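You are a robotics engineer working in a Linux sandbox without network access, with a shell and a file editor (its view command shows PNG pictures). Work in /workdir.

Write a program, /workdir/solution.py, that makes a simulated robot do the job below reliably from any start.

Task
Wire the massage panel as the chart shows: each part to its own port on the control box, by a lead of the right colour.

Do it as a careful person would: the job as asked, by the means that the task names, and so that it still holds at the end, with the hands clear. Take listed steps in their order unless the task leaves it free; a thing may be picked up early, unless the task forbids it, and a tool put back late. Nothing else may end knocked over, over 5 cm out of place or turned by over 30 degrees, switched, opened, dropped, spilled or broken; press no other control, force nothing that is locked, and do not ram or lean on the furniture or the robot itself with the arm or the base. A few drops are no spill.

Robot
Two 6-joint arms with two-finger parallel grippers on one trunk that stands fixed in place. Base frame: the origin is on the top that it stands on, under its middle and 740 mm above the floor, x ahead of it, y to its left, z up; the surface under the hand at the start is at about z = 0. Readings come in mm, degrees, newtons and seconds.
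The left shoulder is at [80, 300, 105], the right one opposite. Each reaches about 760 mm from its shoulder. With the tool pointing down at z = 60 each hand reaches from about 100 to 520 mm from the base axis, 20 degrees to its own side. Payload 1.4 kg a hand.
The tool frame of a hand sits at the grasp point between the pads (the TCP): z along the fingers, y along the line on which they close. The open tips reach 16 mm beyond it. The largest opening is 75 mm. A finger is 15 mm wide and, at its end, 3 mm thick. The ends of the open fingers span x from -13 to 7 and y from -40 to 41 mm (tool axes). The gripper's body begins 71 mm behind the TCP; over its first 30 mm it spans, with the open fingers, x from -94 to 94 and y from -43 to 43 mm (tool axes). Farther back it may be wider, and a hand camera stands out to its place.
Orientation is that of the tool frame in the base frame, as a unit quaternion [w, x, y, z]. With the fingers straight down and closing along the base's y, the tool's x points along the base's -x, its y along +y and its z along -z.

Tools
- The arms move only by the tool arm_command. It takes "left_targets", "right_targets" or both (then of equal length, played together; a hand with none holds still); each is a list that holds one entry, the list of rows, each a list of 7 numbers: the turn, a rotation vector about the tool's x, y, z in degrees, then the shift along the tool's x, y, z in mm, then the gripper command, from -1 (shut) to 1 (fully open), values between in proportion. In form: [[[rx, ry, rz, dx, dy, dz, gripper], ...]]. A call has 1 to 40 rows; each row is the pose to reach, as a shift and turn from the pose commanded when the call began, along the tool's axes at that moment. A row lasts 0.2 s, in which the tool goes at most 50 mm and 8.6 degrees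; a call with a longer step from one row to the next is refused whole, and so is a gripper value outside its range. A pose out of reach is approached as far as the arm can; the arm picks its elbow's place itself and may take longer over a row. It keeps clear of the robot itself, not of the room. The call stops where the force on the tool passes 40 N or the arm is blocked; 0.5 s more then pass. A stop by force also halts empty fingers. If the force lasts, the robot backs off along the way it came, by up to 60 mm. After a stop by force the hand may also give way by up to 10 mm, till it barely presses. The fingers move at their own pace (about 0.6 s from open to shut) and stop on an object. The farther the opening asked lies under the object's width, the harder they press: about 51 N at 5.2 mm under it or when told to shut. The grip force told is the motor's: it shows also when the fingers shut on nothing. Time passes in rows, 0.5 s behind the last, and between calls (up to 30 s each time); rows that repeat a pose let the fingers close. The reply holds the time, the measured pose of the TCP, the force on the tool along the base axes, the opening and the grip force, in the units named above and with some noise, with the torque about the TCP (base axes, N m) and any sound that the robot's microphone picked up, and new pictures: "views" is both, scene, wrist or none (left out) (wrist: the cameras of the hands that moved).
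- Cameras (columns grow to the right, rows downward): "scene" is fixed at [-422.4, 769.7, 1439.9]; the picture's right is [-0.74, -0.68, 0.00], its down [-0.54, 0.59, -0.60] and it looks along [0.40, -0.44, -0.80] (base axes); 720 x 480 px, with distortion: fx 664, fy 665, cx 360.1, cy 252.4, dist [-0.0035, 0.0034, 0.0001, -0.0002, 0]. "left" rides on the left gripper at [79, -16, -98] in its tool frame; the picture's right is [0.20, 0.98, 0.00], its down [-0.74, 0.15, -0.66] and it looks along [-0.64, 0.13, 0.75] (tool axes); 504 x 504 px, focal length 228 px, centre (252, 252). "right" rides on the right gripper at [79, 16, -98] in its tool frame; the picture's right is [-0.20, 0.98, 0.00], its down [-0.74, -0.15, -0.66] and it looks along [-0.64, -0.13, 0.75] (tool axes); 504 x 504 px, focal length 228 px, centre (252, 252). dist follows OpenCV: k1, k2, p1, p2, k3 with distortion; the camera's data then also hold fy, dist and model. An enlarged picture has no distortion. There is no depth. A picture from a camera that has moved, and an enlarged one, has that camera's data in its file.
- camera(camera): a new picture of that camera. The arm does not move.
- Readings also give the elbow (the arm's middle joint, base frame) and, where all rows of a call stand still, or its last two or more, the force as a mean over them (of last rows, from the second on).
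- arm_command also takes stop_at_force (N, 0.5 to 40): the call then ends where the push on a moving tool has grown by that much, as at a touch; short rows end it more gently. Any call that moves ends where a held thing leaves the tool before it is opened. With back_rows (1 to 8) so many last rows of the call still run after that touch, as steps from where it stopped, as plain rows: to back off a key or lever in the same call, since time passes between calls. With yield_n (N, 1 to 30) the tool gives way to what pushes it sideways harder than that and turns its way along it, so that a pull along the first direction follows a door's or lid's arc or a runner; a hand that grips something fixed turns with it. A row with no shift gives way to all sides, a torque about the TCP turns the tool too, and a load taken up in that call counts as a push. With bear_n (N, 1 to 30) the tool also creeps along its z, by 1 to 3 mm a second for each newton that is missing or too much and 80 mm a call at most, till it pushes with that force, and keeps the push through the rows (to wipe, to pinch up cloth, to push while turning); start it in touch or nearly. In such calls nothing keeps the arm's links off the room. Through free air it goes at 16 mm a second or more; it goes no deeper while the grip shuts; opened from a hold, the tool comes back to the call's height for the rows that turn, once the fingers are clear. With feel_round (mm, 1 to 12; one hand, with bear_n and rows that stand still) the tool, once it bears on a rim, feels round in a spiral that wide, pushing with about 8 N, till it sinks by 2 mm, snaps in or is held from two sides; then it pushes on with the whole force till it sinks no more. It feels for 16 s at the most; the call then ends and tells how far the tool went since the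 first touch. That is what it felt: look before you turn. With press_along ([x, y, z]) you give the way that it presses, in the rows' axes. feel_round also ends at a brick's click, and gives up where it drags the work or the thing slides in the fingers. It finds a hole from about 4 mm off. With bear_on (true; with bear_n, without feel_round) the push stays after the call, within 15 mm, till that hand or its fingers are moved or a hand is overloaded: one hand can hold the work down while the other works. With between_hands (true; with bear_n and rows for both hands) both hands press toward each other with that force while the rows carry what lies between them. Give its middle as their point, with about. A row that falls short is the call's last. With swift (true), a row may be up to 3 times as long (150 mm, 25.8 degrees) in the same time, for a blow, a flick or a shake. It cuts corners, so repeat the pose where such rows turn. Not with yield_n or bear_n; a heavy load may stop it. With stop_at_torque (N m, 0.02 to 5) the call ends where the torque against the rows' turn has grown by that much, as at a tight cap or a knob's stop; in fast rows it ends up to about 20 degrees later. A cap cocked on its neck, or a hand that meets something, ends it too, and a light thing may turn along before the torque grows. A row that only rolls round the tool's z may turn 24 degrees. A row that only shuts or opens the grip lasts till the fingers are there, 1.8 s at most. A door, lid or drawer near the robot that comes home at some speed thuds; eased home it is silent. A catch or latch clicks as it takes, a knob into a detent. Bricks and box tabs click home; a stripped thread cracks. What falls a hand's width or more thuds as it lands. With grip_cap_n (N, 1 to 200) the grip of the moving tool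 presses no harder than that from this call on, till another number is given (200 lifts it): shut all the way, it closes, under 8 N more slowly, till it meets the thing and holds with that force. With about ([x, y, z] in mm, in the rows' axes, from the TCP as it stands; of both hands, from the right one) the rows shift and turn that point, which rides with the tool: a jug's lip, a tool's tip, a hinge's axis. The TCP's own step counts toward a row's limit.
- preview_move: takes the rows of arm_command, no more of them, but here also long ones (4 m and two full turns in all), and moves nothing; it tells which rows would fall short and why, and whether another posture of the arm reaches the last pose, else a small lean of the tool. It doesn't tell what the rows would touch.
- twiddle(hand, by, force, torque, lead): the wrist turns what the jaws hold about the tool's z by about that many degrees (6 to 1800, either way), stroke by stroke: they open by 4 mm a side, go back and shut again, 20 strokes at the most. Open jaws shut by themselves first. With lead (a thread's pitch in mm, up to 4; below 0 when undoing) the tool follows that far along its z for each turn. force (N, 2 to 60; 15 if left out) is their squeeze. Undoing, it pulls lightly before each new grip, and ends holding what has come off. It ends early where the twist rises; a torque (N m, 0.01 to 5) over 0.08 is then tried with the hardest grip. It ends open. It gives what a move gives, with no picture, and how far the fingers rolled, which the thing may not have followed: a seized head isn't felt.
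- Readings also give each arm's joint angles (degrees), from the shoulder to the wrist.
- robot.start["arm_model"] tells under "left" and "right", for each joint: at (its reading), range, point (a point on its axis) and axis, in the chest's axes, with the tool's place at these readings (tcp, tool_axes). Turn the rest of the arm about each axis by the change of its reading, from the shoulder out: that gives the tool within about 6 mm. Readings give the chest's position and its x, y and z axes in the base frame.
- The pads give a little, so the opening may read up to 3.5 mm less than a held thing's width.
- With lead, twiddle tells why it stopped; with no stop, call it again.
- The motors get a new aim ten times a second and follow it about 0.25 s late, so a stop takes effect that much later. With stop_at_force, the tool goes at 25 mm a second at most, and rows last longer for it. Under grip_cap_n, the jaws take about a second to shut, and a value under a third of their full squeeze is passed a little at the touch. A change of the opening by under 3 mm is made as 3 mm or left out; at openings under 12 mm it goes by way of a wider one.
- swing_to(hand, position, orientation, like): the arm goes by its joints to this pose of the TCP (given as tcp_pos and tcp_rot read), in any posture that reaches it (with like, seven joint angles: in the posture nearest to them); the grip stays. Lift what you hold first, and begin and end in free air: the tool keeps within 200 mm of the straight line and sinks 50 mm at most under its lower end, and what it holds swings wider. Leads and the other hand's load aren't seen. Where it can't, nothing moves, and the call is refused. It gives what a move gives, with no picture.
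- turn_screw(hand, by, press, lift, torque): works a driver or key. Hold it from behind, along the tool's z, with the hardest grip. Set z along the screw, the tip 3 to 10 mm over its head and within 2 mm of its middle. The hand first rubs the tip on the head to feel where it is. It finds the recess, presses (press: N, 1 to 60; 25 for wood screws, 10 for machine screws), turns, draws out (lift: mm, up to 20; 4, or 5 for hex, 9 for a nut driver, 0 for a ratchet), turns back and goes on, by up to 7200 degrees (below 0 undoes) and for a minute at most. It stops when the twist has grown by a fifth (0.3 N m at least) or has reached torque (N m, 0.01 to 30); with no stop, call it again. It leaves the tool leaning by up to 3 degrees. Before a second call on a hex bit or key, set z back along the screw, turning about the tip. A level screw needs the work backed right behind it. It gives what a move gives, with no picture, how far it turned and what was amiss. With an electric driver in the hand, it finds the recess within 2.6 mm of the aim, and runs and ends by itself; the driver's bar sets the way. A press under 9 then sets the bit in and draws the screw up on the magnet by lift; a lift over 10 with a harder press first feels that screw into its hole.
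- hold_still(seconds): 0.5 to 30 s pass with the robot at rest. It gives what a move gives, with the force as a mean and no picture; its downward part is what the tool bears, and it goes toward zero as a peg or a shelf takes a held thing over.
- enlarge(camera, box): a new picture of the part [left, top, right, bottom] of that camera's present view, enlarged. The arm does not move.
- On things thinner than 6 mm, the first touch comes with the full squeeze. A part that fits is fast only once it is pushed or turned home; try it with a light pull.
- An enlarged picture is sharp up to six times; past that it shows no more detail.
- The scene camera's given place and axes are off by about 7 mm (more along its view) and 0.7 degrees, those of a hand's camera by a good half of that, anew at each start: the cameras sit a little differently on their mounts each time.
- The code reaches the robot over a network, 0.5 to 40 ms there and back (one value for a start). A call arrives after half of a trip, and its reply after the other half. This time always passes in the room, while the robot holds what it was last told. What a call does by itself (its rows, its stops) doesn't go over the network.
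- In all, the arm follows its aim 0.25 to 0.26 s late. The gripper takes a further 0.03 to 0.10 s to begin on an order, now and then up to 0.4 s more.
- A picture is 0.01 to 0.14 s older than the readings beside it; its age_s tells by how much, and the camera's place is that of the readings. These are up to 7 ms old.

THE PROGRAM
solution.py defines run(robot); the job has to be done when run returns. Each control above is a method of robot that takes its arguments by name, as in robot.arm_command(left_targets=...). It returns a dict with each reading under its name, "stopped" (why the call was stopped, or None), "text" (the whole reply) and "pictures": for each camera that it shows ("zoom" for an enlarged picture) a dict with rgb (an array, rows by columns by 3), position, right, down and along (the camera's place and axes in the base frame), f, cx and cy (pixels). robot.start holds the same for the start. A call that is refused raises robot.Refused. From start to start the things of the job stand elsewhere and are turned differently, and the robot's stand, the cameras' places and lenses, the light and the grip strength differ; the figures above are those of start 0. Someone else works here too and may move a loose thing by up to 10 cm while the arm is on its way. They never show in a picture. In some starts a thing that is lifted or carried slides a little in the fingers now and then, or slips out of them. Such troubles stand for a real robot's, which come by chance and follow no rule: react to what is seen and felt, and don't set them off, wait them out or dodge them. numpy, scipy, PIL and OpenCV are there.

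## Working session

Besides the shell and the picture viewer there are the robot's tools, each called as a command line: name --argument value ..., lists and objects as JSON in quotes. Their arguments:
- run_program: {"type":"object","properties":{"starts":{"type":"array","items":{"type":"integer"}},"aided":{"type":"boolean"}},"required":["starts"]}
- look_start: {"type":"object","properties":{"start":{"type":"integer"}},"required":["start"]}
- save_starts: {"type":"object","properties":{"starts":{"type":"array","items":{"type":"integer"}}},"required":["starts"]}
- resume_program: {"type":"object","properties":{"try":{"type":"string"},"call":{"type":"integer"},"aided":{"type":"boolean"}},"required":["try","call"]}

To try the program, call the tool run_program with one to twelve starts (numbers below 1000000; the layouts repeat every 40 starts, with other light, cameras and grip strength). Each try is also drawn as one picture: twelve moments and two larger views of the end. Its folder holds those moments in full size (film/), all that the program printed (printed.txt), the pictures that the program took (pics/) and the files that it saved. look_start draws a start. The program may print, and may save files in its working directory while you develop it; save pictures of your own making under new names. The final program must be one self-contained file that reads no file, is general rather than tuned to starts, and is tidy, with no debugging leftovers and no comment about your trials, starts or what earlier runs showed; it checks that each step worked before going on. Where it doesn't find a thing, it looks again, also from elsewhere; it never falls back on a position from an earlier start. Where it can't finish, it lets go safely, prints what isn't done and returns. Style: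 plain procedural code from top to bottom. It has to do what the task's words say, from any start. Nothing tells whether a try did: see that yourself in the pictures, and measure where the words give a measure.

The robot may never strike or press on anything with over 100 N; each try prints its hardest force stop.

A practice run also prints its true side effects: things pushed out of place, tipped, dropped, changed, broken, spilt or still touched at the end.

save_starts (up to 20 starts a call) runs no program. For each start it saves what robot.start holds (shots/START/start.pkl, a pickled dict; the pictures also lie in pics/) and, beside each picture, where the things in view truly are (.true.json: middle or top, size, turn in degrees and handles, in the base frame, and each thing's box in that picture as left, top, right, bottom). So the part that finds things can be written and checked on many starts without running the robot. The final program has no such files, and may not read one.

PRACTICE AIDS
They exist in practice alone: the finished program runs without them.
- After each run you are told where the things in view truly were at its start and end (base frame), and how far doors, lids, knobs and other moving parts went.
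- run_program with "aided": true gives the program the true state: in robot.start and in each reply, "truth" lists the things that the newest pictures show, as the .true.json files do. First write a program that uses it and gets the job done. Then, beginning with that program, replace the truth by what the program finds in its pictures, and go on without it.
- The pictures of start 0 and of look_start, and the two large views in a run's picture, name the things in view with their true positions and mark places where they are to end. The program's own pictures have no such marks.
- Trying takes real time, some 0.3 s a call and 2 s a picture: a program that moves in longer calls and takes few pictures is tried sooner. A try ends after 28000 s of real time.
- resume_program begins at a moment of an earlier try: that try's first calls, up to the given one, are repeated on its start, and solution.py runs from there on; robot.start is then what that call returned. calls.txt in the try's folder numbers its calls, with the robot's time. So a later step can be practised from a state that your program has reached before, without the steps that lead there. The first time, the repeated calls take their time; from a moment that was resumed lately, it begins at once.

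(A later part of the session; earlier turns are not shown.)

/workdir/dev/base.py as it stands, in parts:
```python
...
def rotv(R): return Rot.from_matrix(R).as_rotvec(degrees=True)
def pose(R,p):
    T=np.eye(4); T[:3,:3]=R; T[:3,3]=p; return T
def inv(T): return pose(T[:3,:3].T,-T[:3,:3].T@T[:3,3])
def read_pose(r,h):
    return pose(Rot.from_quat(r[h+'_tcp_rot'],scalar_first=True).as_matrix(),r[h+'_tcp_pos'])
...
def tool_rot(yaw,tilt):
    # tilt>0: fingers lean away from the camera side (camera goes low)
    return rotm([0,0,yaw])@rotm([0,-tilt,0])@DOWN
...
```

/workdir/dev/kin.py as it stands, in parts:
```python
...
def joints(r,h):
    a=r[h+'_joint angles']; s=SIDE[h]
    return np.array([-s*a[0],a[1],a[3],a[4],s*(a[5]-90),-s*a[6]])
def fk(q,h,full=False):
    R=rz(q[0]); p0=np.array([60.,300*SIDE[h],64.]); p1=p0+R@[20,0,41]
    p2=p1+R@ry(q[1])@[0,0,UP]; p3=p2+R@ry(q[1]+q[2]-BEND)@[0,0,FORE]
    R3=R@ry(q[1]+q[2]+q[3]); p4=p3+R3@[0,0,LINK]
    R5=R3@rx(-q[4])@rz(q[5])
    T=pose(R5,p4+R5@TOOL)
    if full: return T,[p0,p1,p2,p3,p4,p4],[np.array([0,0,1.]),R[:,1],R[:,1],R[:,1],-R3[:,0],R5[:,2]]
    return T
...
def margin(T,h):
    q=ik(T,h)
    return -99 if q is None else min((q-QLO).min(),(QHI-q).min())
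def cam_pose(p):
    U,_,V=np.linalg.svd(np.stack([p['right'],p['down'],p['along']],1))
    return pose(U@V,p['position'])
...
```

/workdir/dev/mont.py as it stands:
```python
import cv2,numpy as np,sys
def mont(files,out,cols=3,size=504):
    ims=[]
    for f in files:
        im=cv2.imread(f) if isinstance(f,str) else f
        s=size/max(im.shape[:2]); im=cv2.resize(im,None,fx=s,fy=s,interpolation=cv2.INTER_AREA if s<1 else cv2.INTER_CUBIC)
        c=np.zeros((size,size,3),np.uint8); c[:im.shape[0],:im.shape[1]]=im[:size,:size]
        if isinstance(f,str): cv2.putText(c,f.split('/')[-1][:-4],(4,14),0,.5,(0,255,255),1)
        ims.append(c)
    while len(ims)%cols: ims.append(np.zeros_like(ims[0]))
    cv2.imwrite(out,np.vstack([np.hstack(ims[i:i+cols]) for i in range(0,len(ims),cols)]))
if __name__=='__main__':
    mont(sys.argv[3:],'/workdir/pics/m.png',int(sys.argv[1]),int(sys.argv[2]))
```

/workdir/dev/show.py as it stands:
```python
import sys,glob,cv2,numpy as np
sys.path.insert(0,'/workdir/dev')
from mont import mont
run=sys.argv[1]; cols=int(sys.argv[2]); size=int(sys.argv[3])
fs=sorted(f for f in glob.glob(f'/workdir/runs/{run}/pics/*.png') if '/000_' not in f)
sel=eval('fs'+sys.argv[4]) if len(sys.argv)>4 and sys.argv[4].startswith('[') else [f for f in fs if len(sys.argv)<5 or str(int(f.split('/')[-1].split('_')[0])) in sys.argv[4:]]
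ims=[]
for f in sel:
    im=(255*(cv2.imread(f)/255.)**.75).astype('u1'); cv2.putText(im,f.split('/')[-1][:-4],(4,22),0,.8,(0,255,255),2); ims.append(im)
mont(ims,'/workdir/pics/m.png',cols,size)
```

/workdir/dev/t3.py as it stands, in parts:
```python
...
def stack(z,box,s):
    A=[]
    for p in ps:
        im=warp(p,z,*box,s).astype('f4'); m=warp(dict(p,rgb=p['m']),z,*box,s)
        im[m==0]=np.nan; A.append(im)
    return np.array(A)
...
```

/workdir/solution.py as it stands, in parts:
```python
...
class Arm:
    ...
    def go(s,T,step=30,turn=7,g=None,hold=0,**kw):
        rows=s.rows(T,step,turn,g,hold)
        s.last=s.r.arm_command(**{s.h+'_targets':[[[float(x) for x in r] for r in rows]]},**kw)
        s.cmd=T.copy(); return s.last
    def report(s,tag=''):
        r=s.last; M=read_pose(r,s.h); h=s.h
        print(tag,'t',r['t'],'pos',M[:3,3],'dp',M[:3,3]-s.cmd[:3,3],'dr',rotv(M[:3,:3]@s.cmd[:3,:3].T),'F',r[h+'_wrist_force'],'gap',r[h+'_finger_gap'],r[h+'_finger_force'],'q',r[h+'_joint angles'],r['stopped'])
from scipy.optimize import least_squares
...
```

View /workdir/pics/m.png

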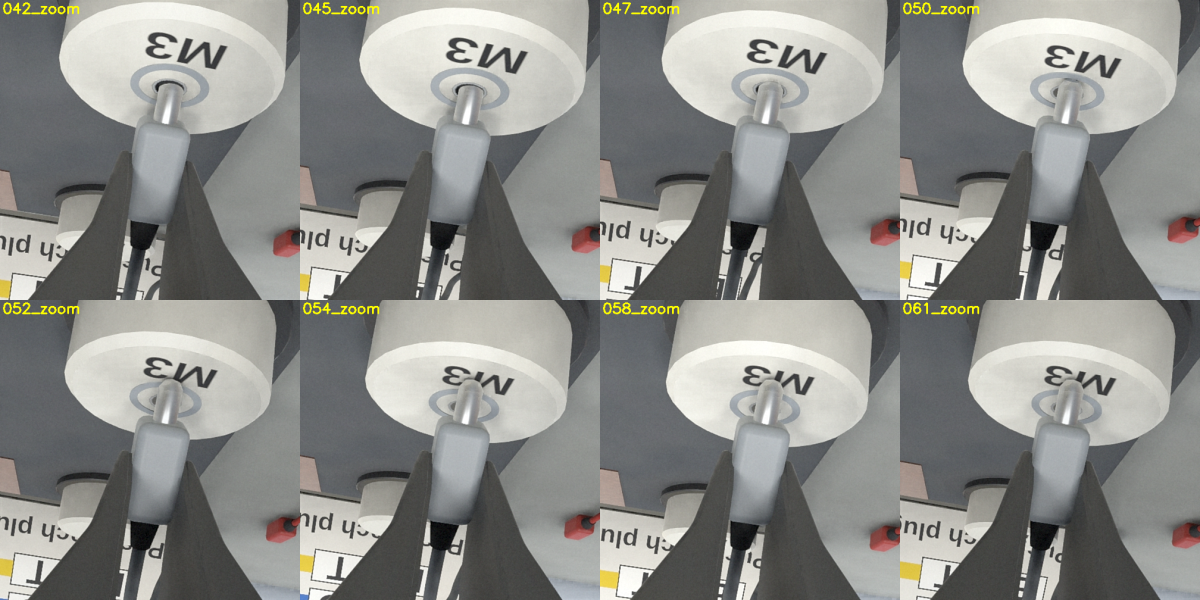

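```bash
cd /workdir/dev; cat > t4.py <<'E'
exec(open('base.py').read()); exec(open('kin.py').read())
for n in (0,1,4,8):
    log=pickle.load(open(f'../runs/007_start{n}/log.pkl','rb'))
    for h in ('left','right'):
        E=np.array([np.r_[read_pose(l[3],h)[:3,3]-l[4][:3,3],rotv(read_pose(l[3],h)[:3,:3]@l[4][:3,:3].T),l[3][h+'_wrist_force']] for l in log if l[0]=='cal' and l[1]==h])
        print(n,h,'mean',E.mean(0).round(1),'sd',E.std(0).round(1))
G=np.array([-1,0,10.5])
def ranges(P,tilt,h):
    ok=[a for a in range(0,360,5) if margin(pose(tool_rot(a-180,tilt),P-tool_rot(a-180,tilt)@G),h)>3]
    out=[];
    for a in ok:
        if out and out[-1][1]==a-5: out[-1][1]=a
        else: out.append([a,a])
    return out
for C in ((381,33),(416,68),(416,-3),(381,386)):
    print(C)
    for nm,p,t in (('box',(11,0,70),12),('box',(11,0,70),22),('pM1',(80,145,70),20),('pM2',(80,-145,70),20),('HEAT',(95,0,70),20),('pHAND',(-101,40,70),20),('spot+',(0,190,20),-10),('spot-',(0,-190,20),-10)):
        print('  ',nm,t,[ranges(np.array(p)+[*C,0],t,h) for h in ('left','right')])
E
python3 t4.py
```

```text
0 left mean [-0.2  0.2  0.3  0.1  0.   0.   0.5 -0.4  0.6] sd [0.4 0.5 0.5 0.2 0.1 0.1 0.7 0.6 0.5]
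0 right mean [-0.2 -0.   0.4 -0.1  0.  -0.   0.2  0.4  0.4] sd [0.4 0.5 0.6 0.2 0.2 0.2 0.9 0.8 0.6]
1 left mean [-0.2  0.2  0.6  0.   0.1 -0.   0.4 -0.2  0.4] sd [0.4 0.4 0.6 0.1 0.2 0.2 0.7 0.7 0.6]
1 right mean [-0.4 -0.3  0.1 -0.1  0.1 -0.1  0.6  0.8  0.5] sd [0.4 0.4 0.7 0.1 0.1 0.2 0.8 0.7 0.5]
4 left mean [-0.4  0.1 -0.   0.1  0.1 -0.   0.9 -0.4  0.5] sd [0.6 0.7 0.7 0.1 0.2 0.1 1.1 0.7 0.6]
4 right mean [-0.5 -0.4 -0.1 -0.   0.1 -0.   0.8  0.8  0.6] sd [0.7 0.6 0.9 0.1 0.1 0.2 0.8 0.9 0.5]
8 left mean [-0.1  0.3  0.2  0.   0.   0.1  0.6 -0.4  0.5] sd [0.4 0.4 0.6 0.2 0.1 0.2 0.8 0.9 0.6]
8 right mean [-0.4 -0.4  0.2 -0.1  0.1 -0.   0.8  0.7  0.6] sd [0.5 0.4 0.4 0.1 0.1 0.2 0.6 0.5 0.6]
(381, 33)
   box 12 [[[30, 255]], [[150, 300]]]
   box 22 [[[45, 240]], [[145, 305]]]
   pM1 20 [[[60, 265]], []]
   pM2 20 [[], [[110, 300]]]
   HEAT 20 [[[80, 215]], []]
   pHAND 20 [[[25, 240]], [[140, 335]]]
   spot+ -10 [[[45, 290]], []]
   spot- -10 [[], [[80, 325]]]
(416, 68)
   box 12 [[[35, 260]], []]
   box 22 [[[55, 245]], [[180, 270]]]
   pM1 20 [[[75, 260]], []]
   pM2 20 [[], [[140, 275]]]
   HEAT 20 [[[100, 210]], []]
   pHAND 20 [[[35, 250]], [[165, 315]]]
   spot+ -10 [[[50, 295]], []]
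   spot- -10 [[], [[85, 195], [220, 330]]]
(416, -3)
   box 12 [[[70, 210]], [[145, 295]]]
   box 22 [[[60, 220]], [[140, 300]]]
   pM1 20 [[[75, 245]], []]
   pM2 20 [[], [[115, 285]]]
   HEAT 20 [[], []]
   pHAND 20 [[[25, 240]], [[130, 335]]]
   spot+ -10 [[[40, 285]], []]
   spot- -10 [[], [[75, 320]]]
(381, 386)
   box 12 [[[80, 305]], []]
   box 22 [[[90, 300]], []]
   pM1 20 [[[125, 295]], []]
   pM2 20 [[[65, 280]], []]
   HEAT 20 [[[90, 290]], []]
   pHAND 20 [[[105, 315]], []]
   spot+ -10 [[[100, 175], [265, 340]], []]
   spot- -10 [[[40, 285]], []]
```

```bash
cd /workdir/dev; cat > t5.py <<'E'
exec(open('base.py').read()); exec(open('kin.py').read())
for h in ('left','right'):
    M=[];ks=set()
    for n in range(30):
        s=pickle.load(open(f'../shots/{n}/start.pkl','rb')); p=s['pictures'][h]; ks|=set(p)
        m=inv(fk(joints(s,h),h))@cam_pose(p); M.append(np.r_[m[:3,3],rotv(m[:3,:3]),p['f'],p['cx'],p['cy']])
    M=np.array(M); print(h,ks,'\n',M.mean(0),'\n',M.std(0))
print(s['arm_model']['left'] if 0 else '')
print(set(tuple(pickle.load(open(f'../shots/{n}/start.pkl','rb'))['chest position']) for n in range(30)))
G=np.array([-1,0,10.5])
def ranges(P,tilt,h):
    ok=[a for a in range(0,360,5) if margin(pose(tool_rot(a-180,tilt),P-tool_rot(a-180,tilt)@G),h)>2]
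    out=[];
    for a in ok:
        if out and out[-1][1]==a-5: out[-1][1]=a
        else: out.append([a,a])
    return out
for C in ((381,33),(416,68),(416,-3)):
  for nm,p in (('HEAT',(95,0,70)),('M1',(11,48,70)),('M3',(11,-16,70))):
    print(C,nm,[(t,[ranges(np.array(p)+[*C,0],t,h) for h in ('left','right')]) for t in (25,32,40)])
from mont import mont
mont([f'../shots/{n}/pics/000_scene.png' for n in (2,3,7,11,19,26)],'../pics/m.png',3,480)
E
python3 t5.py
```

```text
left {'right', 'down', 'age_s', 'along', 'cx', 'position', 'cy', 'rgb', 'f'} 
 [ 78.72 -16.21 -97.86 -34.33 -27.97  74.72 227.6  252.   252.  ] 
 [0.33 0.39 0.17 0.05 0.07 0.09 0.   0.   0.  ]
right {'right', 'down', 'age_s', 'along', 'cx', 'position', 'cy', 'rgb', 'f'} 
 [ 78.61  16.31 -96.41 -29.49 -36.25  96.82 227.6  252.   252.  ] 
 [0.16 0.25 0.26 0.06 0.07 0.06 0.   0.   0.  ]

{(-0.1, -0.1, 104.9), (0.0, -0.1, 105.1), (-0.0, 0.0, 105.0), (-0.1, 0.2, 105.1), (-0.0, 0.0, 104.9), (0.0, 0.0, 105.3), (0.1, -0.1, 105.1), (0.0, -0.0, 105.1), (0.1, -0.0, 105.0), (-0.1, 0.0, 104.9), (0.1, -0.1, 104.8), (-0.0, 0.1, 104.9), (0.1, -0.2, 105.2), (0.1, -0.0, 105.1), (0.1, 0.1, 105.0), (0.2, 0.1, 105.0), (0.1, 0.1, 104.9), (0.1, -0.2, 104.9), (-0.0, 0.2, 105.0), (-0.1, 0.1, 105.1), (-0.1, -0.1, 105.0)}
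(381, 33) HEAT [(25, [[[75, 220]], [[175, 260]]]), (32, [[[70, 220]], [[160, 275]]]), (40, [[[70, 225]], [[155, 285]]])]
(381, 33) M1 [(25, [[[40, 250]], [[160, 295]]]), (32, [[[50, 245]], [[160, 300]]]), (40, [[[55, 240]], [[155, 305]]])]
(381, 33) M3 [(25, [[[45, 235]], [[135, 310]]]), (32, [[[50, 230]], [[140, 310]]]), (40, [[[55, 225]], [[140, 305]]])]
(416, 68) HEAT [(25, [[[85, 220]], []]), (32, [[[80, 225]], [[200, 235]]]), (40, [[[80, 225]], [[175, 260]]])]
(416, 68) M1 [(25, [[[50, 255]], []]), (32, [[[60, 250]], [[185, 270]]]), (40, [[[65, 245]], [[175, 285]]])]
(416, 68) M3 [(25, [[[55, 240]], [[160, 290]]]), (32, [[[60, 235]], [[155, 295]]]), (40, [[[60, 230]], [[150, 295]]])]
(416, -3) HEAT [(25, [[[115, 175]], [[180, 245]]]), (32, [[[95, 195]], [[160, 265]]]), (40, [[[85, 205]], [[150, 275]]])]
(416, -3) M1 [(25, [[[55, 235]], [[155, 290]]]), (32, [[[60, 235]], [[150, 295]]]), (40, [[[60, 230]], [[150, 295]]])]
(416, -3) M3 [(25, [[[65, 215]], [[130, 305]]]), (32, [[[60, 215]], [[135, 300]]]), (40, [[[60, 215]], [[135, 300]]])]
```

View /workdir/pics/m.png

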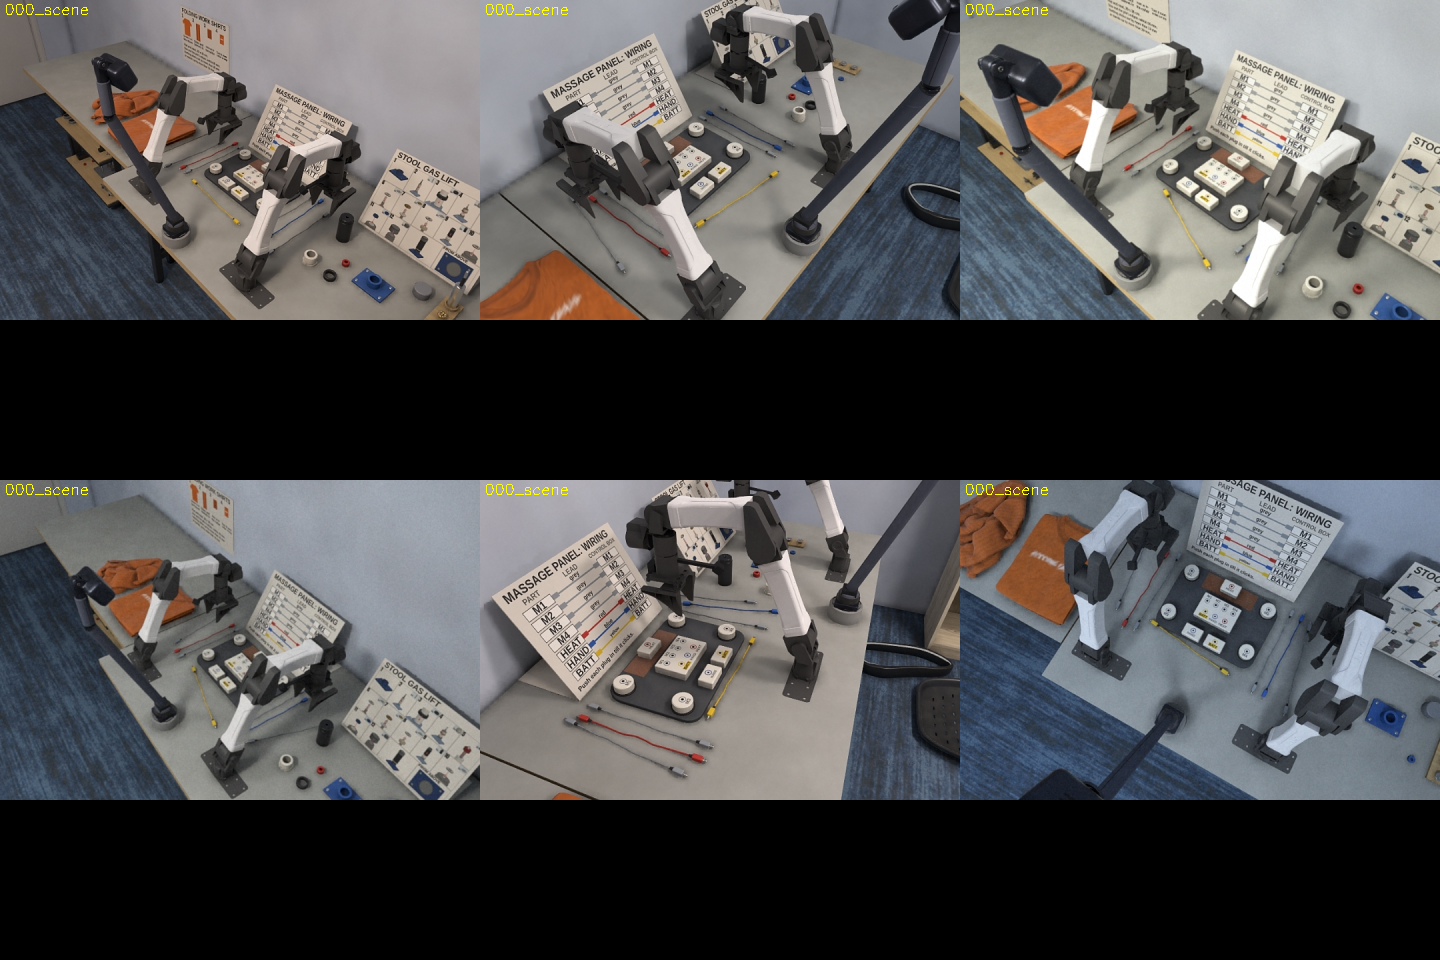

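```bash
mkdir -p /workdir/src; cd /workdir/src; df -h . | tail -1; cat > p1.py <<'E'
"""Wire the massage panel: each part to its own port on the control box.

Lengths are in mm and angles in degrees. Once the panel has been found, places are given in
its frame: the origin on the table under its middle, x away from the robot, z up.
"""
from types import SimpleNamespace

import cv2
import numpy as np
from scipy.optimize import least_squares
from scipy.spatial.transform import Rotation

# The panel and its chart: lead colour, port on the box, socket on the part.
WIRING = {
    "HEAT": ("red", (-25, -36), (95, 0)),
    "HAND": ("blue", (-25, 0), (-101, 40)),
    "BATT": ("yellow", (-25, 36), (-101, -40)),
    "M2": ("grey", (11, 16), (80, -145)),
    "M1": ("grey", (11, 48), (80, 145)),
    "M3": ("grey", (11, -16), (-80, 145)),
    "M4": ("grey", (11, -48), (-80, -145)),
}
PANEL_TOP, SOCKET_TOP, MOTOR_RADIUS = 10.0, 36.0, 23.0
SOCKETS = np.array([(*xy, SOCKET_TOP) for _, *ends in WIRING.values() for xy in ends])
MOTORS = [np.array([x, y, SOCKET_TOP]) for x in (-80, 80) for y in (-145, 145)]
BLOCKS = [(-130, 130, -183, 183, PANEL_TOP), (-52, 36, -66, 66, SOCKET_TOP),
          (69, 109, -30, 30, SOCKET_TOP), (-127, -87, -70, 70, SOCKET_TOP)]
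CHART_FOOT, CHART_HALF_WIDTH = 150.0, 225.0

# The arms: link lengths, joint ranges, and the hand's shape in tool axes.
UPPER_ARM, FOREARM, ELBOW_BEND, WRIST_LINK = 264.0, 252.3, 13.77, 74.0
WRIST_TO_TCP = np.array([44.0, 0.0, 166.4])
JOINT_LOW = np.array([-145, -88, 25, -88, -88, -118])
JOINT_HIGH = np.array([145, 118, 175, 88, 88, 118])
PAD = np.array([-1.0, 0.0, 10.5])
HAND_SHAPE = np.array([(x, side * y, z) for side in (-1, 1) for x, y, z in (
    (7, 20, -10), (-26, 20, -4), (-45, 25, -25), (-70, 30, -38), (-97, 35, -48), (7, 35, -50),
    (-94, 43, -71), (-30, 43, -71), (30, 43, -71), (86, 28, -97), (99, 28, -113),
    (86, 0, -97), (-97, 0, -60), (-85, 35, -190), (10, 35, -190))])
# Likely size of an arm's errors: joint zeros, place of its base, turn and shift of its camera.
ERROR_SPREAD = np.array([2, .4, .6, 3, 3, 3, 15, 15, 6, .4, .4, .4, 4, 4, 4])
SAFE_HEIGHT = 200.0
UP = np.array([0.0, 0.0, 1.0])


# ---------------------------------------------------------------- geometry

def unit(v):
    return np.asarray(v, float) / np.linalg.norm(v)


def wrap(angle):
    return (angle + 180) % 360 - 180


def heading(azimuth):
    return np.array([np.cos(np.radians(azimuth)), np.sin(np.radians(azimuth)), 0.0])


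def azimuth_of(v):
    return np.degrees(np.arctan2(v[1], v[0]))


def span(a, b):
    """Distance between two places as seen from above."""
    return np.hypot(a[0] - b[0], a[1] - b[1])


def turn(axis, angle):
    """Rotation about the x (0), y (1) or z (2) axis."""
    i, j = (axis + 1) % 3, (axis + 2) % 3
    R = np.eye(3)
    R[i, i] = R[j, j] = np.cos(np.radians(angle))
    R[j, i] = np.sin(np.radians(angle))
    R[i, j] = -R[j, i]
    return R


def from_rotvec(v):
    return cv2.Rodrigues(np.radians(np.asarray(v, float)))[0]


def to_rotvec(R):
    return Rotation.from_matrix(R).as_rotvec(degrees=True)


def pose(R, p):
    T = np.eye(4)
    T[:3, :3], T[:3, 3] = R, p
    return T


def invert(T):
    return pose(T[:3, :3].T, -T[:3, :3].T @ T[:3, 3])


def apply(T, points):
    return np.asarray(points, float) @ T[:3, :3].T + T[:3, 3]


def hand_pose(point, azimuth, tilt, held=PAD):
    """Tool pose that has the tool's point `held` at `point`.

    The fingers point down, the camera stands toward `azimuth`, and `tilt` lowers the camera.
    """
    R = turn(2, azimuth) @ turn(1, tilt) @ turn(0, 180)
    return pose(R, np.asarray(point, float) - R @ held)


def ground(points, border=0.0):
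    """Height of the panel and its parts under the points, each part widened by `border`."""
    x, y = points[..., 0], points[..., 1]
    height = np.zeros(np.shape(x))
    for x0, x1, y0, y1, top in BLOCKS:
        inside = (x > x0 - border) & (x < x1 + border) & (y > y0 - border) & (y < y1 + border)
        height = np.where(inside, top, height)
    for motor in MOTORS:
        inside = np.hypot(x - motor[0], y - motor[1]) < MOTOR_RADIUS + border
        height = np.where(inside, SOCKET_TOP, height)
    return height


def clearance(job, T):
    """Room between the hand, fingertips apart, and the panel, the seated plugs and the chart."""
    points = apply(T, HAND_SHAPE)
    height = ground(points, 6)
    for socket in job.seated:
        height[np.linalg.norm(points[:, :2] - socket[:2], axis=1) < 18] = SOCKET_TOP + 36
    to_chart = np.maximum(CHART_FOOT + .15 * points[:, 2] - points[:, 0],
                          np.abs(points[:, 1]) - CHART_HALF_WIDTH)
    return min((points[:, 2] - height).min(), to_chart.min())


# ---------------------------------------------------------------- kinematics

def forward(q, side):
    swivel = turn(2, q[0])
    last = swivel @ turn(1, q[1] + q[2] + q[3])
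    wrist = ([60, 300 * side, 105] + 20 * swivel[:, 0]
             + UPPER_ARM * swivel @ turn(1, q[1])[:, 2]
             + FOREARM * swivel @ turn(1, q[1] + q[2] - ELBOW_BEND)[:, 2]
             + WRIST_LINK * last[:, 2])
    R = last @ turn(0, -q[4]) @ turn(2, q[5])
    return pose(R, wrist + R @ WRIST_TO_TCP)


def inverse(T, side):
    """Joint angles for a tool pose; out of reach, the elbow comes out beyond its range."""
    wrist = T[:3, 3] - T[:3, :3] @ WRIST_TO_TCP - [60, 300 * side, 105]
    swivel = azimuth_of(wrist)
    R = turn(2, -swivel) @ T[:3, :3]
    pitch = np.degrees(np.arctan2(R[0, 2], R[2, 2])) % 360
    yaw = np.degrees(np.arcsin(np.clip(R[1, 2], -1, 1)))
    roll = azimuth_of((turn(0, yaw) @ turn(1, -pitch) @ R)[:, 0])
    out = np.hypot(*wrist[:2]) - 20 - WRIST_LINK * np.sin(np.radians(pitch))
    up = wrist[2] - WRIST_LINK * np.cos(np.radians(pitch))
    cosine = (out ** 2 + up ** 2 - UPPER_ARM ** 2 - FOREARM ** 2) / (2 * UPPER_ARM * FOREARM)
    bend = np.arccos(np.clip(cosine, -1, 1))
    shoulder = np.degrees(np.arctan2(out, up) - np.arctan2(
        FOREARM * np.sin(bend), UPPER_ARM + FOREARM * np.cos(bend)))
    elbow = np.degrees(bend) + ELBOW_BEND
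    return np.array([swivel, shoulder, elbow, pitch - shoulder - elbow, yaw, roll])


def read_joints(reply, name, side):
    a = reply[name + "_joint angles"]
    return np.array([-side * a[0], a[1], a[3], a[4], side * (a[5] - 90), -side * a[6]])


def true_pose(arm, joints, error):
    """Where the tool really is at these joint readings."""
    T = forward(joints + error[:6], arm.side)
    T[:3, 3] += error[6:9]
    return T


def joints_for(arm, T):
    """The joint readings at which the tool really is at T."""
    return inverse(pose(T[:3, :3], T[:3, 3] - arm.error[6:9]), arm.side) - arm.error[:6]


def reach(arm, T):
    """How many degrees the tightest joint has to spare at T."""
    q = joints_for(arm, T)
    return min((q - JOINT_LOW).min(), (JOINT_HIGH - q).min())


def base_of(arm):
    return np.array([60, 300 * arm.side, 0]) + arm.error[6:9]


def tool_now(arm):
    return true_pose(arm, read_joints(arm.reply, arm.name, arm.side), arm.error)


def eased_pose(arm, point, azimuth, tilt):
    """Like hand_pose, but leaned outward and turned back as far as the wrist needs."""
    outward = unit((point - base_of(arm)) * [1, 1, 0])
    lean = 0.0
    for _ in range(60):
        R = from_rotvec(lean * np.cross(outward, UP)) @ hand_pose(point, azimuth, tilt)[:3, :3]
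        T = pose(R, point - R @ PAD)
        q = joints_for(arm, T)
        if q[3] > JOINT_HIGH[3] - 1 or q[2] < JOINT_LOW[2] + 3:
            lean += 1.5
        elif abs(q[5]) > JOINT_HIGH[5] - 1:
            azimuth -= 1.5 * np.sign(wrap(azimuth - azimuth_of(-outward)))
        else:
            break
    return T


# ---------------------------------------------------------------- moving

def new_arm(robot, name):
    side = 1 if name == "left" else -1
    tool = forward(read_joints(robot.start, name, side), side)
    camera = camera_pose(robot.start["pictures"][name])
    return SimpleNamespace(robot=robot, name=name, side=side, reply=robot.start, aim=tool, grip=1.0,
                           mount=invert(tool) @ camera, error=np.zeros(15), usual=np.zeros(15),
                           views=[], fingertips=[], calibrated=False)


def reading(arm, what):
    return arm.reply[arm.name + "_" + what]


def forget_aim(arm):
    """Go on from where the tool has got to, instead of from where it was sent."""
    arm.aim = forward(read_joints(arm.reply, arm.name, arm.side), arm.side)


def send_rows(arm, rows, **options):
    rows = [[float(v) for v in row] + [arm.grip] for row in rows]
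    arm.reply = arm.robot.arm_command(**{arm.name + "_targets": [rows]}, **options)


def move(arm, *poses, step=30.0, **options):
    """Take the tool through the poses; False if the robot stopped on the way."""
    path = [arm.aim]
    for T in poses:
        start, goal = path[-1], forward(joints_for(arm, T), arm.side)
        change = invert(start) @ goal
        spin, shift = to_rotvec(change[:3, :3]), change[:3, 3]
        count = int(max(np.linalg.norm(shift) / step, np.linalg.norm(spin) / 8)) + 1
        path += [start @ pose(from_rotvec(spin * k / count), shift * k / count)
                 for k in range(1, count + 1)]
    for first in range(1, len(path), 20):
        changes = [invert(arm.aim) @ T for T in path[first:first + 20]]
        send_rows(arm, [[*to_rotvec(D[:3, :3]), *D[:3, 3]] for D in changes], **options)
        arm.aim = arm.aim @ changes[-1]
        if arm.reply["stopped"]:
            forget_aim(arm)
            return False
    return True


def settle(arm, T, tolerance=.6):
    """Bring the tool to T in free air, making up for the give of the joints."""
    for _ in range(3):
        forget_aim(arm)
        if not move(arm, T, step=15):
            return False
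        if np.linalg.norm(tool_now(arm)[:3, 3] - T[:3, 3]) < tolerance:
            break
    return True


def set_gap(arm, gap):
    arm.grip = 2 * gap / 75 - 1
    send_rows(arm, [[0] * 6] * 2, grip_cap_n=200)


def squeeze(arm, force=200):
    arm.grip = -1.0
    send_rows(arm, [[0] * 6] * 3, grip_cap_n=force)


def stance(arm):
    """Where the pads are now, with the hand's azimuth and tilt."""
    T = tool_now(arm)
    azimuth = azimuth_of(np.cross(UP, T[:3, 1]))
    return apply(T, PAD), azimuth, -np.degrees(np.arcsin(T[2, 0]))


def glide(arm, *stances, step=35.0, **options):
    """Move through (point, azimuth, tilt) stances, turning the way that the wrist allows."""
    def coordinates(point, azimuth, tilt):
        return np.array([*point, wrap(azimuth - azimuth_of(base_of(arm) - point)), tilt])

    forget_aim(arm)
    here, poses = coordinates(*stance(arm)), []
    for goal in (coordinates(*s) for s in stances):
        count = int(max(np.linalg.norm((goal - here)[:3]) / (.9 * step),
                        np.abs(goal - here)[3:].max() / 6)) + 1
        for c in np.linspace(here, goal, count + 1)[1:]:
            poses.append(eased_pose(arm, c[:3], c[3] + azimuth_of(base_of(arm) - c[:3]), c[4]))
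        here = goal
    return move(arm, *poses, step=step, **options)


def at_height(point, z):
    return np.array([point[0], point[1], z])


def travel(arm, point, azimuth, tilt, height=SAFE_HEIGHT):
    """Go up, across and down to a stance."""
    here, old_azimuth, old_tilt = stance(arm)
    return glide(arm, (at_height(here, max(here[2], height)), old_azimuth, old_tilt),
                 (at_height(point, max(point[2], height)), azimuth, tilt), (point, azimuth, tilt))


def park(arm):
    point = base_of(arm) + 270 * heading(30 * arm.side) + 230 * UP
    if np.linalg.norm(stance(arm)[0] - point) > 30:
        travel(arm, point, 180 + 30 * arm.side, 15)


def take_turn(job, arm):
    """Get the other arm out of the way."""
    if job.busy is not arm:
        park(job.busy)
        job.busy = arm


E
cat > p2.py <<'E'
# ---------------------------------------------------------------- pictures

def camera_pose(data):
    u, _, v = np.linalg.svd(np.stack([data["right"], data["down"], data["along"]], axis=1))
    return pose(u @ v, data["position"])


def true_mount(arm, error):
    return pose(from_rotvec(error[9:12]) @ arm.mount[:3, :3], arm.mount[:3, 3] + error[12:15])


def take_picture(arm, around=None, zoom=1.0):
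    """A picture of the hand's camera, enlarged around a point if one is given."""
    if around is None:
        data = arm.robot.camera(camera=arm.name)["pictures"][arm.name]
    else:
        whole = arm.robot.start["pictures"][arm.name]
        size = whole["rgb"].shape[0]
        x, y, z = apply(invert(tool_now(arm) @ true_mount(arm, arm.error)), around)
        middle = np.array([whole["cx"], whole["cy"]]) + whole["f"] * np.array([x, y]) / z
        width = int(size / zoom)
        left, top = (int(v) for v in np.clip(middle - width / 2, 0, size - width))
        box = [left, top, left + width, top + width]
        data = arm.robot.enlarge(camera=arm.name, box=box)["pictures"]["zoom"]
    joints = inverse(camera_pose(data) @ invert(arm.mount), arm.side)
    tool = true_pose(arm, joints, arm.error)
    return SimpleNamespace(rgb=np.asarray(data["rgb"], np.float32), f=data["f"], joints=joints,
                           centre=np.array([data["cx"], data["cy"]]) - .5, tool=tool,
                           camera=tool @ true_mount(arm, arm.error))


def project(picture, points, camera=None):
    p = apply(invert(picture.camera if camera is None else camera), points)
    return picture.centre + picture.f * p[..., :2] / np.maximum(p[..., 2:], 1e-3)


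def on_level(picture, pixels, z):
    """The places at height z that the pixels show."""
    xy = (np.asarray(pixels, float) - picture.centre) / picture.f
    rays = np.concatenate([xy, np.ones_like(xy[..., :1])], axis=-1) @ picture.camera[:3, :3].T
    eye = picture.camera[:3, 3]
    return eye + rays * (z - eye[2]) / np.minimum(rays[..., 2:], -1e-3)


def top_view(picture, corner, size, grain):
    """The picture as seen from above on the level of `corner`; rows run along x."""
    x, y = np.mgrid[0:size[0]:grain, 0:size[1]:grain]
    pixels = project(picture, np.stack([x, y, 0 * x], axis=-1) + corner).astype(np.float32)
    return cv2.remap(picture.rgb, pixels.clip(-9, 9999), None, cv2.INTER_CUBIC)


def viewing_point(arm, target, distance, azimuth, tilt):
    """Where the pads must be for the camera to see the target, clear of the fingers."""
    seen = true_mount(arm, arm.error)[:3, 3] + distance * unit([-.3, 0, .95])
    return apply(hand_pose(target, azimuth, tilt, seen), PAD)


# ---------------------------------------------------------------- panel and calibration

def find_holes(picture, middle, size):
    """Places of the empty sockets around `middle`: dark holes in a ring on white."""
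    grain = .5
    corner = at_height(np.asarray(middle[:2]) - np.asarray(size) / 2, SOCKET_TOP)
    view = top_view(picture, corner, size, grain)
    offsets = np.mgrid[-21:22, -21:22]
    radius = np.hypot(*offsets) * grain
    pattern = (1 - (radius < 3) - .5 * (abs(radius - 7.5) < 1)).astype(np.float32)
    match = cv2.matchTemplate(view.min(axis=2), cv2.GaussianBlur(pattern, (0, 0), 1.5),
                              cv2.TM_CCOEFF_NORMED)
    bright, holes = view.max(axis=2), []
    for peak in np.argwhere((match == cv2.dilate(match, np.ones((15, 15)))) & (match > .6)):
        centre = peak + 21.0
        for _ in range(4):
            patch = cv2.getRectSubPix(bright, (43, 43), (centre[1], centre[0]))
            white = np.median(patch[abs(radius - 5.1) < .6])
            weight = np.clip(.8 * white - patch, 0, None) * (radius < 5)
            centre += (offsets * weight).sum(axis=(1, 2)) / (weight.sum() + 1e-6)
        if patch[21, 21] < .75 * white:
            holes.append(corner + [*(centre * grain), 0])
    return np.array(holes).reshape(-1, 3)


def camera_from_sockets(picture, holes):
    """The camera's pose in the panel's frame and the number of sockets that agree on it."""
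    if len(holes) < 5:
        return None, 0
    seen, known = holes[:, 0] + 1j * holes[:, 1], SOCKETS[:, 0] + 1j * SOCKETS[:, 1]
    a, b, c, d = np.indices((len(seen), len(seen), len(known), len(known))).reshape(4, -1)
    with np.errstate(all="ignore"):
        scale = (seen[a] - seen[b]) / (known[c] - known[d])
    fits = (a < b) & (abs(scale - 1) < .25) & (abs(known[c] - known[d]) > 50)
    placed = seen[a[fits], None] + scale[fits, None] * (known - known[c[fits], None])
    misses = abs(placed[:, :, None] - seen)
    pixels, best = project(picture, holes), (None, 0)
    for guess in np.argsort(-np.exp(-(misses.min(axis=2) / 5) ** 2).sum(axis=1))[:4]:
        used, partner = misses[guess].min(axis=1) < 6, misses[guess].argmin(axis=1)
        start = picture.camera[:3, 3] + (SOCKETS - holes[partner])[used].mean(axis=0)
        x = np.zeros(6)

        def camera(x):
            return pose(from_rotvec(x[:3]) @ picture.camera[:3, :3], start + x[3:])

        def residual(x):
            off = project(picture, SOCKETS[used], camera(x)) - pixels[partner[used]]
            return np.r_[off.ravel() / .2, x[:3] / 3, x[3:] / 15]

        for limit in (6, 3, 1):
            if used.sum() >= 4:
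                x = least_squares(residual, x, loss="soft_l1").x
                off = np.linalg.norm(project(picture, SOCKETS, camera(x))[:, None] - pixels, axis=2)
                used, partner = off.min(axis=1) < limit, off.argmin(axis=1)
        if used.sum() > best[1]:
            best = camera(x), used.sum()
    return best


def fit_errors(arm):
    """Fit the arm's errors to all its views of the panel and of its own fingertips."""
    def residual(error):
        parts, mount = [(error - arm.usual) / ERROR_SPREAD], true_mount(arm, error)
        for joints, camera in arm.views:
            off = invert(camera) @ true_pose(arm, joints, error) @ mount
            parts += [(apply(off, 170 * UP) - 170 * UP) / .6, to_rotvec(off[:3, :3]) / .25]
        for point, ray in arm.fingertips:
            p = apply(invert(mount), point)
            parts.append((p[:2] - ray * p[2]) / .15)
        return np.concatenate(parts)

    arm.error = least_squares(residual, arm.error, loss="soft_l1", x_scale=ERROR_SPREAD).x


def learn_from_panel(arm):
    picture = take_picture(arm)
    camera, count = camera_from_sockets(picture, find_holes(picture, (0, 0), (320, 420)))
    if count >= 7:
        arm.views.append((picture.joints, camera))
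        fit_errors(arm)


def learn_from_fingertips(arm):
    """Find the fingertips in the picture, each opening serving as the other's background."""
    shots, found = [], []
    for gap in (46, 12):
        set_gap(arm, gap)
        picture = take_picture(arm, apply(tool_now(arm), PAD), 3)
        shots.append((reading(arm, "finger_gap"), picture,
                      cv2.GaussianBlur(picture.rgb.max(axis=2), (0, 0), 1)))
    for (gap, picture, image), (_, _, behind) in zip(shots, shots[::-1]):
        for side in (-1, 1):
            tip = np.array([7, side * (gap / 2 + 1.2), 16])
            expected, below = project(picture, apply(picture.tool, [tip, tip - 10 * UP]))
            near = np.hypot(*(np.indices(image.shape)[::-1] - expected[:, None, None])) < 60
            finger = near & (image < .5 * behind)
            if finger.sum() < 150:
                return False
            finger = near & (image < .5 * (behind + np.median(image[finger]))) & (image < .8 * behind)
            finger = cv2.morphologyEx(finger.astype(np.uint8), cv2.MORPH_OPEN, np.ones((3, 3)))
            _, labels, stats, _ = cv2.connectedComponentsWithStats(finger)
            pixels = np.argwhere(labels == 1 + stats[1:, 4].argmax())[:, ::-1]
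            along = unit(expected - below)
            depth = pixels @ along
            end = pixels[depth > depth.max() - 4].mean(axis=0)
            end += along * (depth.max() - end @ along)
            found.append((tip, (end - picture.centre) / picture.f))
    offsets = [ray - project_ray(arm, tip) for tip, ray in found]
    if np.ptp(offsets, axis=0).max() > .025:
        return False
    arm.fingertips = found
    fit_errors(arm)
    return True


def project_ray(arm, point):
    p = apply(invert(true_mount(arm, arm.error)), point)
    return p[:2] / p[2]


def find_panel(job):
    """Look over the table for the pattern of sockets, and make the panel's frame the world's."""
    for arm, x, y in ((arm, x, y) for x in (390, 300) for y in (80, 380) for arm in job.arms):
        take_turn(job, arm)
        target = np.array([x, y * arm.side, SOCKET_TOP])
        azimuth = azimuth_of(base_of(arm) - target)
        travel(arm, viewing_point(arm, target, 270, azimuth, 15), azimuth, 15)
        picture = take_picture(arm)
        camera, count = camera_from_sockets(picture, find_holes(picture, target, (500, 600)))
        if count >= 8:
            shift = -apply(picture.camera @ invert(camera), SOCKET_TOP * UP)[:2]
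            for each in job.arms:
                each.usual[6:8] = each.error[6:8] = shift
            arm.views.append((picture.joints, camera))
            fit_errors(arm)
            return True
    return False


def calibrate(job, arm):
    """Learn an arm's errors by looking at the panel from several sides."""
    base = base_of(arm)
    if span(base, (0, 0)) > 600:
        return
    take_turn(job, arm)
    target = 30 * unit(base) + SOCKET_TOP * UP
    for swing, tilt, distance in ((0, 10, 240), (-55, 30, 230), (-100, 10, 210), (-50, -5, 190),
                                  (10, 30, 220), (55, 0, 200), (100, 20, 220)):
        azimuth = azimuth_of(base) + swing
        travel(arm, viewing_point(arm, target, distance, azimuth, tilt), azimuth, tilt, 130)
        learn_from_panel(arm)
    for place, swing in (((-190, 0), 0), ((-190, 0), 70), ((-190, 0), -70), ((0, 250), 0)):
        point = np.array([place[0], base[1] * .5 + place[1] * np.sign(base[1]), 130])
        travel(arm, point, azimuth_of(base - point) + swing, -20, 130)
        if learn_from_fingertips(arm):
            arm.calibrated = len(arm.views) >= 3
            return


E
cat > dbg.py <<'E'

# ---- development only
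import pickle, time
np.set_printoptions(precision=2, suppress=True, linewidth=170)
LOG=[]; TRUTH=[None]; CALLS=[0]
class Spy:
    def __init__(s,r): s.r=r; s.start=r.start; s.Refused=r.Refused
    def __getattr__(s,n):
        f=getattr(s.r,n)
        def g(**k):
            o=f(**k); CALLS[0]+=1
            if o.get('pictures'): TRUTH[0]=o.get('truth')
            if o.get('stopped'): note('STOP',o['stopped'])
            return o
        return g
NOTES=open('notes.txt','w')
def note(*a): print(CALLS[0],*a,file=NOTES,flush=True)
_tp=take_picture
def take_picture(arm,*a,**k):
    import sys
    p=_tp(arm,*a,**k); q=SimpleNamespace(**{x:y for x,y in vars(p).items() if x!='rgb'})
    q.truth=[t for t in TRUTH[0] or [] if 'plug' in t['name']]; q.error=arm.error.copy(); q.arm=arm.name; q.mount=arm.mount; q.call=CALLS[0]; q.gap=reading(arm,'finger_gap')
    q.tag=sys._getframe(1).f_code.co_name; LOG.append(q); pickle.dump(LOG,open('log.pkl','wb'))
    return p
def new_job(robot):
    arms=[new_arm(robot,n) for n in ('left','right')]
    return SimpleNamespace(arms=arms,busy=arms[1],seated=[])
E
cat > x1.py <<'E'
def run(robot):
    robot=Spy(robot); job=new_job(robot)
    ok=find_panel(job); note('panel',ok,job.arms[0].usual[6:8])
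    for arm in job.arms:
        calibrate(job,arm); note(arm.name,arm.calibrated,len(arm.views),arm.error)
        for j,c in arm.views:
            off=invert(c)@true_pose(arm,j,arm.error)@true_mount(arm,arm.error); note('   ',apply(off,170*UP)-170*UP,to_rotvec(off[:3,:3]))
        note('   tips',np.array([(r-project_ray(arm,t))*135 for t,r in arm.fingertips]).ravel())
    for side in (1,-1):
        for target in (np.array([-170,280*side,6.]),np.array([-180,140*side,6.])):
            arm=min([a for a in job.arms if a.calibrated],key=lambda a:span(base_of(a),target)); take_turn(job,arm)
            az=azimuth_of(base_of(arm)-target)
            travel(arm,viewing_point(arm,target,250,az,-10),az,-10,130); take_picture(arm)
            for t,az in (((target*[1,0,1]+[0,220*side,0]),180),(target*[1,0,1]+[0,260*side,0],180)) if abs(target[1])>200 else ((target,90*side),):
                travel(arm,at_height(t,50),az,-15,100); take_picture(arm,t,2.5)
    pickle.dump([(a.error,a.usual,a.views,a.fingertips,a.mount) for a in job.arms],open('cal.pkl','wb'))
E
cat p1.py p2.py dbg.py x1.py > ../solution.py
```

```text
/dev/vda        252G  2.0G   80G   3% /
```

run_program --starts '[2,19]' --aided true

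```text
start 2: the program ran to its end; ended at 124 s after 85 calls; force stops 0; side effects: none; picture: runs/018_start2/film.png
truly, at the start (base frame, mm): grey lead middle [391.0, 288.0, 3.0]; grey plug middle [248.0, 288.0, 6.0], turned -90.0 degrees; grey plug middle [535.0, 288.0, 6.0], turned -90.0 degrees; grey lead middle [391.0, -152.0, 3.0]; grey plug middle [535.0, -152.0, 6.0], turned -90.0 degrees; grey lead middle [349.0, 375.0, 3.0]; grey plug middle [205.0, 378.0, 6.0], turned -91.0 degrees; grey plug middle [492.0, 373.0, 6.0], turned -91.0 degrees; grey lead middle [349.0, -256.0, 3.0]; grey plug middle [205.0, -258.0, 6.0], turned -89.0 degrees; grey plug middle [493.0, -254.0, 6.0], turned -89.0 degrees; red lead middle [391.0, 326.0, 3.0]; red plug middle [248.0, 326.0, 6.0], turned -90.0 degrees; red plug middle [535.0, 326.0, 6.0], turned -90.0 degrees; blue lead middle [394.0, -196.0, 3.0]; blue plug middle [540.0, -189.0, 6.0], turned -87.0 degrees
truly, at the end (base frame, mm): grey lead middle [391.0, 288.0, 3.0]; grey plug middle [248.0, 288.0, 6.0], turned -90.0 degrees; grey lead middle [391.0, -152.0, 3.0]; grey plug middle [248.0, -152.0, 6.0], turned -90.0 degrees; grey plug middle [535.0, -152.0, 6.0], turned -90.0 degrees; grey lead middle [349.0, 375.0, 3.0]; grey plug middle [205.0, 378.0, 6.0], turned -91.0 degrees; grey lead middle [349.0, -256.0, 3.0]; grey plug middle [205.0, -258.0, 6.0], turned -89.0 degrees; grey plug middle [493.0, -254.0, 6.0], turned -89.0 degrees; red lead middle [391.0, 326.0, 3.0]; red plug middle [248.0, 326.0, 6.0], turned -90.0 degrees; blue lead middle [394.0, -196.0, 3.0]; blue plug middle [248.0, -202.0, 6.0], turned -87.0 degrees; blue plug middle [540.0, -189.0, 6.0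], turned -87.0 degrees; yellow lead middle [220.0, 72.0, 3.0]

start 19: the program ran to its end; ended at 89 s after 56 calls; force stops 0; side effects: none; picture: runs/018_start19/film.png
truly, at the start (base frame, mm): grey lead middle [356.0, 606.0, 3.0]; grey plug middle [212.0, 606.0, 6.0], turned -90.0 degrees; grey plug middle [500.0, 606.0, 6.0], turned -90.0 degrees; grey lead middle [364.0, 164.0, 3.0]; grey plug middle [221.0, 159.0, 6.0], turned -88.0 degrees; grey plug middle [508.0, 168.0, 6.0], turned -88.0 degrees; grey lead middle [379.0, 676.0, 3.0]; grey plug middle [236.0, 688.0, 6.0], turned -95.0 degrees; grey plug middle [522.0, 663.0, 6.0], turned -95.0 degrees; grey lead middle [434.0, 70.0, 3.0]; grey plug middle [293.0, 41.0, 6.0], turned -79.0 degrees; grey plug middle [575.0, 98.0, 6.0], turned -79.0 degrees; red lead middle [356.0, 645.0, 3.0]; red plug middle [212.0, 644.0, 6.0], turned -90.0 degrees; red plug middle [500.0, 644.0, 6.0], turned -90.0 degrees; blue lead middle [343.0, 97.0, 3.0]
truly, at the end (base frame, mm): grey lead middle [356.0, 606.0, 3.0]; grey plug middle [212.0, 606.0, 6.0], turned -90.0 degrees; grey plug middle [500.0, 606.0, 6.0], turned -90.0 degrees; grey lead middle [364.0, 164.0, 3.0]; grey plug middle [221.0, 159.0, 6.0], turned -88.0 degrees; grey plug middle [508.0, 168.0, 6.0], turned -88.0 degrees; grey lead middle [379.0, 676.0, 3.0]; grey plug middle [236.0, 688.0, 6.0], turned -95.0 degrees; grey plug middle [522.0, 663.0, 6.0], turned -95.0 degrees; grey lead middle [434.0, 70.0, 3.0]; grey plug middle [293.0, 41.0, 6.0], turned -79.0 degrees; grey plug middle [575.0, 98.0, 6.0], turned -79.0 degrees; red lead middle [356.0, 645.0, 3.0]; red plug middle [212.0, 644.0, 6.0], turned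 -90.0 degrees; red plug middle [500.0, 644.0, 6.0], turned -90.0 degrees; blue lead middle [343.0, 97.0, 3.0]
```

```bash
cd /workdir; cat runs/018_start2/notes.txt runs/018_start19/notes.txt | cut -c1-170; ls runs/018_start2/pics/*.png | wc -l; python3 dev/show.py 018_start2 5 300 "[-10:]"
```

```text
3 panel True [-416.64  -52.91]
27 left True 8 [  -0.94   -0.02    0.39    2.35    2.96    0.03 -406.22  -70.17   -0.43   -0.01    0.36    0.73   -0.73    1.84    6.51]
27     [1.16 0.1  0.63] [-0.07  0.04 -0.08]
27     [ 1.69 -0.24  0.18] [ 0.05  0.08 -0.13]
27     [ 0.45 -0.91  0.23] [ 0.05 -0.05 -0.09]
27     [0.44 0.25 0.21] [-0.08 -0.08  0.05]
27     [-0.23  0.46 -0.56] [-0.09 -0.11  0.02]
27     [-0.21  0.42  0.49] [-0.05 -0.04 -0.13]
27     [ 1.1  -0.79 -0.64] [0.01 0.13 0.12]
27     [ 1.07  0.16 -0.52] [ 0.1  -0.17 -0.06]
27    tips [-0.06 -0.07 -0.1   0.23 -0.28 -0.16  0.17  0.05]
63 right False 7 [   0.21   -0.06    0.35   -1.42   -2.23   -0.36 -425.16  -63.96    0.92   -0.11    0.08    0.01    3.42   -0.27   -4.91]
63     [-0.57 -0.1   0.24] [ 0.02 -0.09  0.04]
63     [ 0.76  0.97 -0.52] [ 0.01  0.06 -0.  ]
63     [-0.24 -0.13  0.19] [-0.    0.09 -0.09]
63     [-0.11 -1.6   0.39] [ 0.16  0.02 -0.06]
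63     [ 0.32 -0.23  0.52] [-0.08 -0.14  0.12]
63     [-0.68  0.48 -0.85] [-0.03  0.09  0.05]
63     [ 0.71  0.12 -0.16] [-0.1  -0.09 -0.08]
63    tips []
9 panel True [-378.15 -384.99]
33 left True 8 [  -0.31   -0.09   -0.19    0.43    0.42   -3.62 -380.55 -383.2    -0.06   -0.09   -0.04   -0.07   -2.91   -0.94    2.68]
33     [-0.69  0.23 -0.04] [-0.11 -0.08  0.01]
33     [ 0.65  0.04 -0.32] [-0.05  0.06 -0.08]
33     [ 0.59  0.49 -0.07] [0.03 0.1  0.04]
33     [ 0.19 -0.33  0.27] [ 0.09 -0.11  0.01]
33     [-0.12 -1.   -1.29] [ 0.34 -0.03  0.04]
33     [-0.47  0.08  0.76] [-0.13 -0.08  0.06]
33     [-0.09 -0.25 -0.51] [ 0.03  0.03 -0.11]
33     [ 0.38 -0.62  0.45] [-0.17  0.03  0.01]
33    tips [ 0.04 -0.01 -0.08 -0.02 -0.2  -0.04  0.33  0.17]
33 right False 0 [   0.      0.      0.      0.      0.      0.   -378.15 -384.99    0.      0.      0.      0.      0.      0.      0.  ]
33    tips []
40
```

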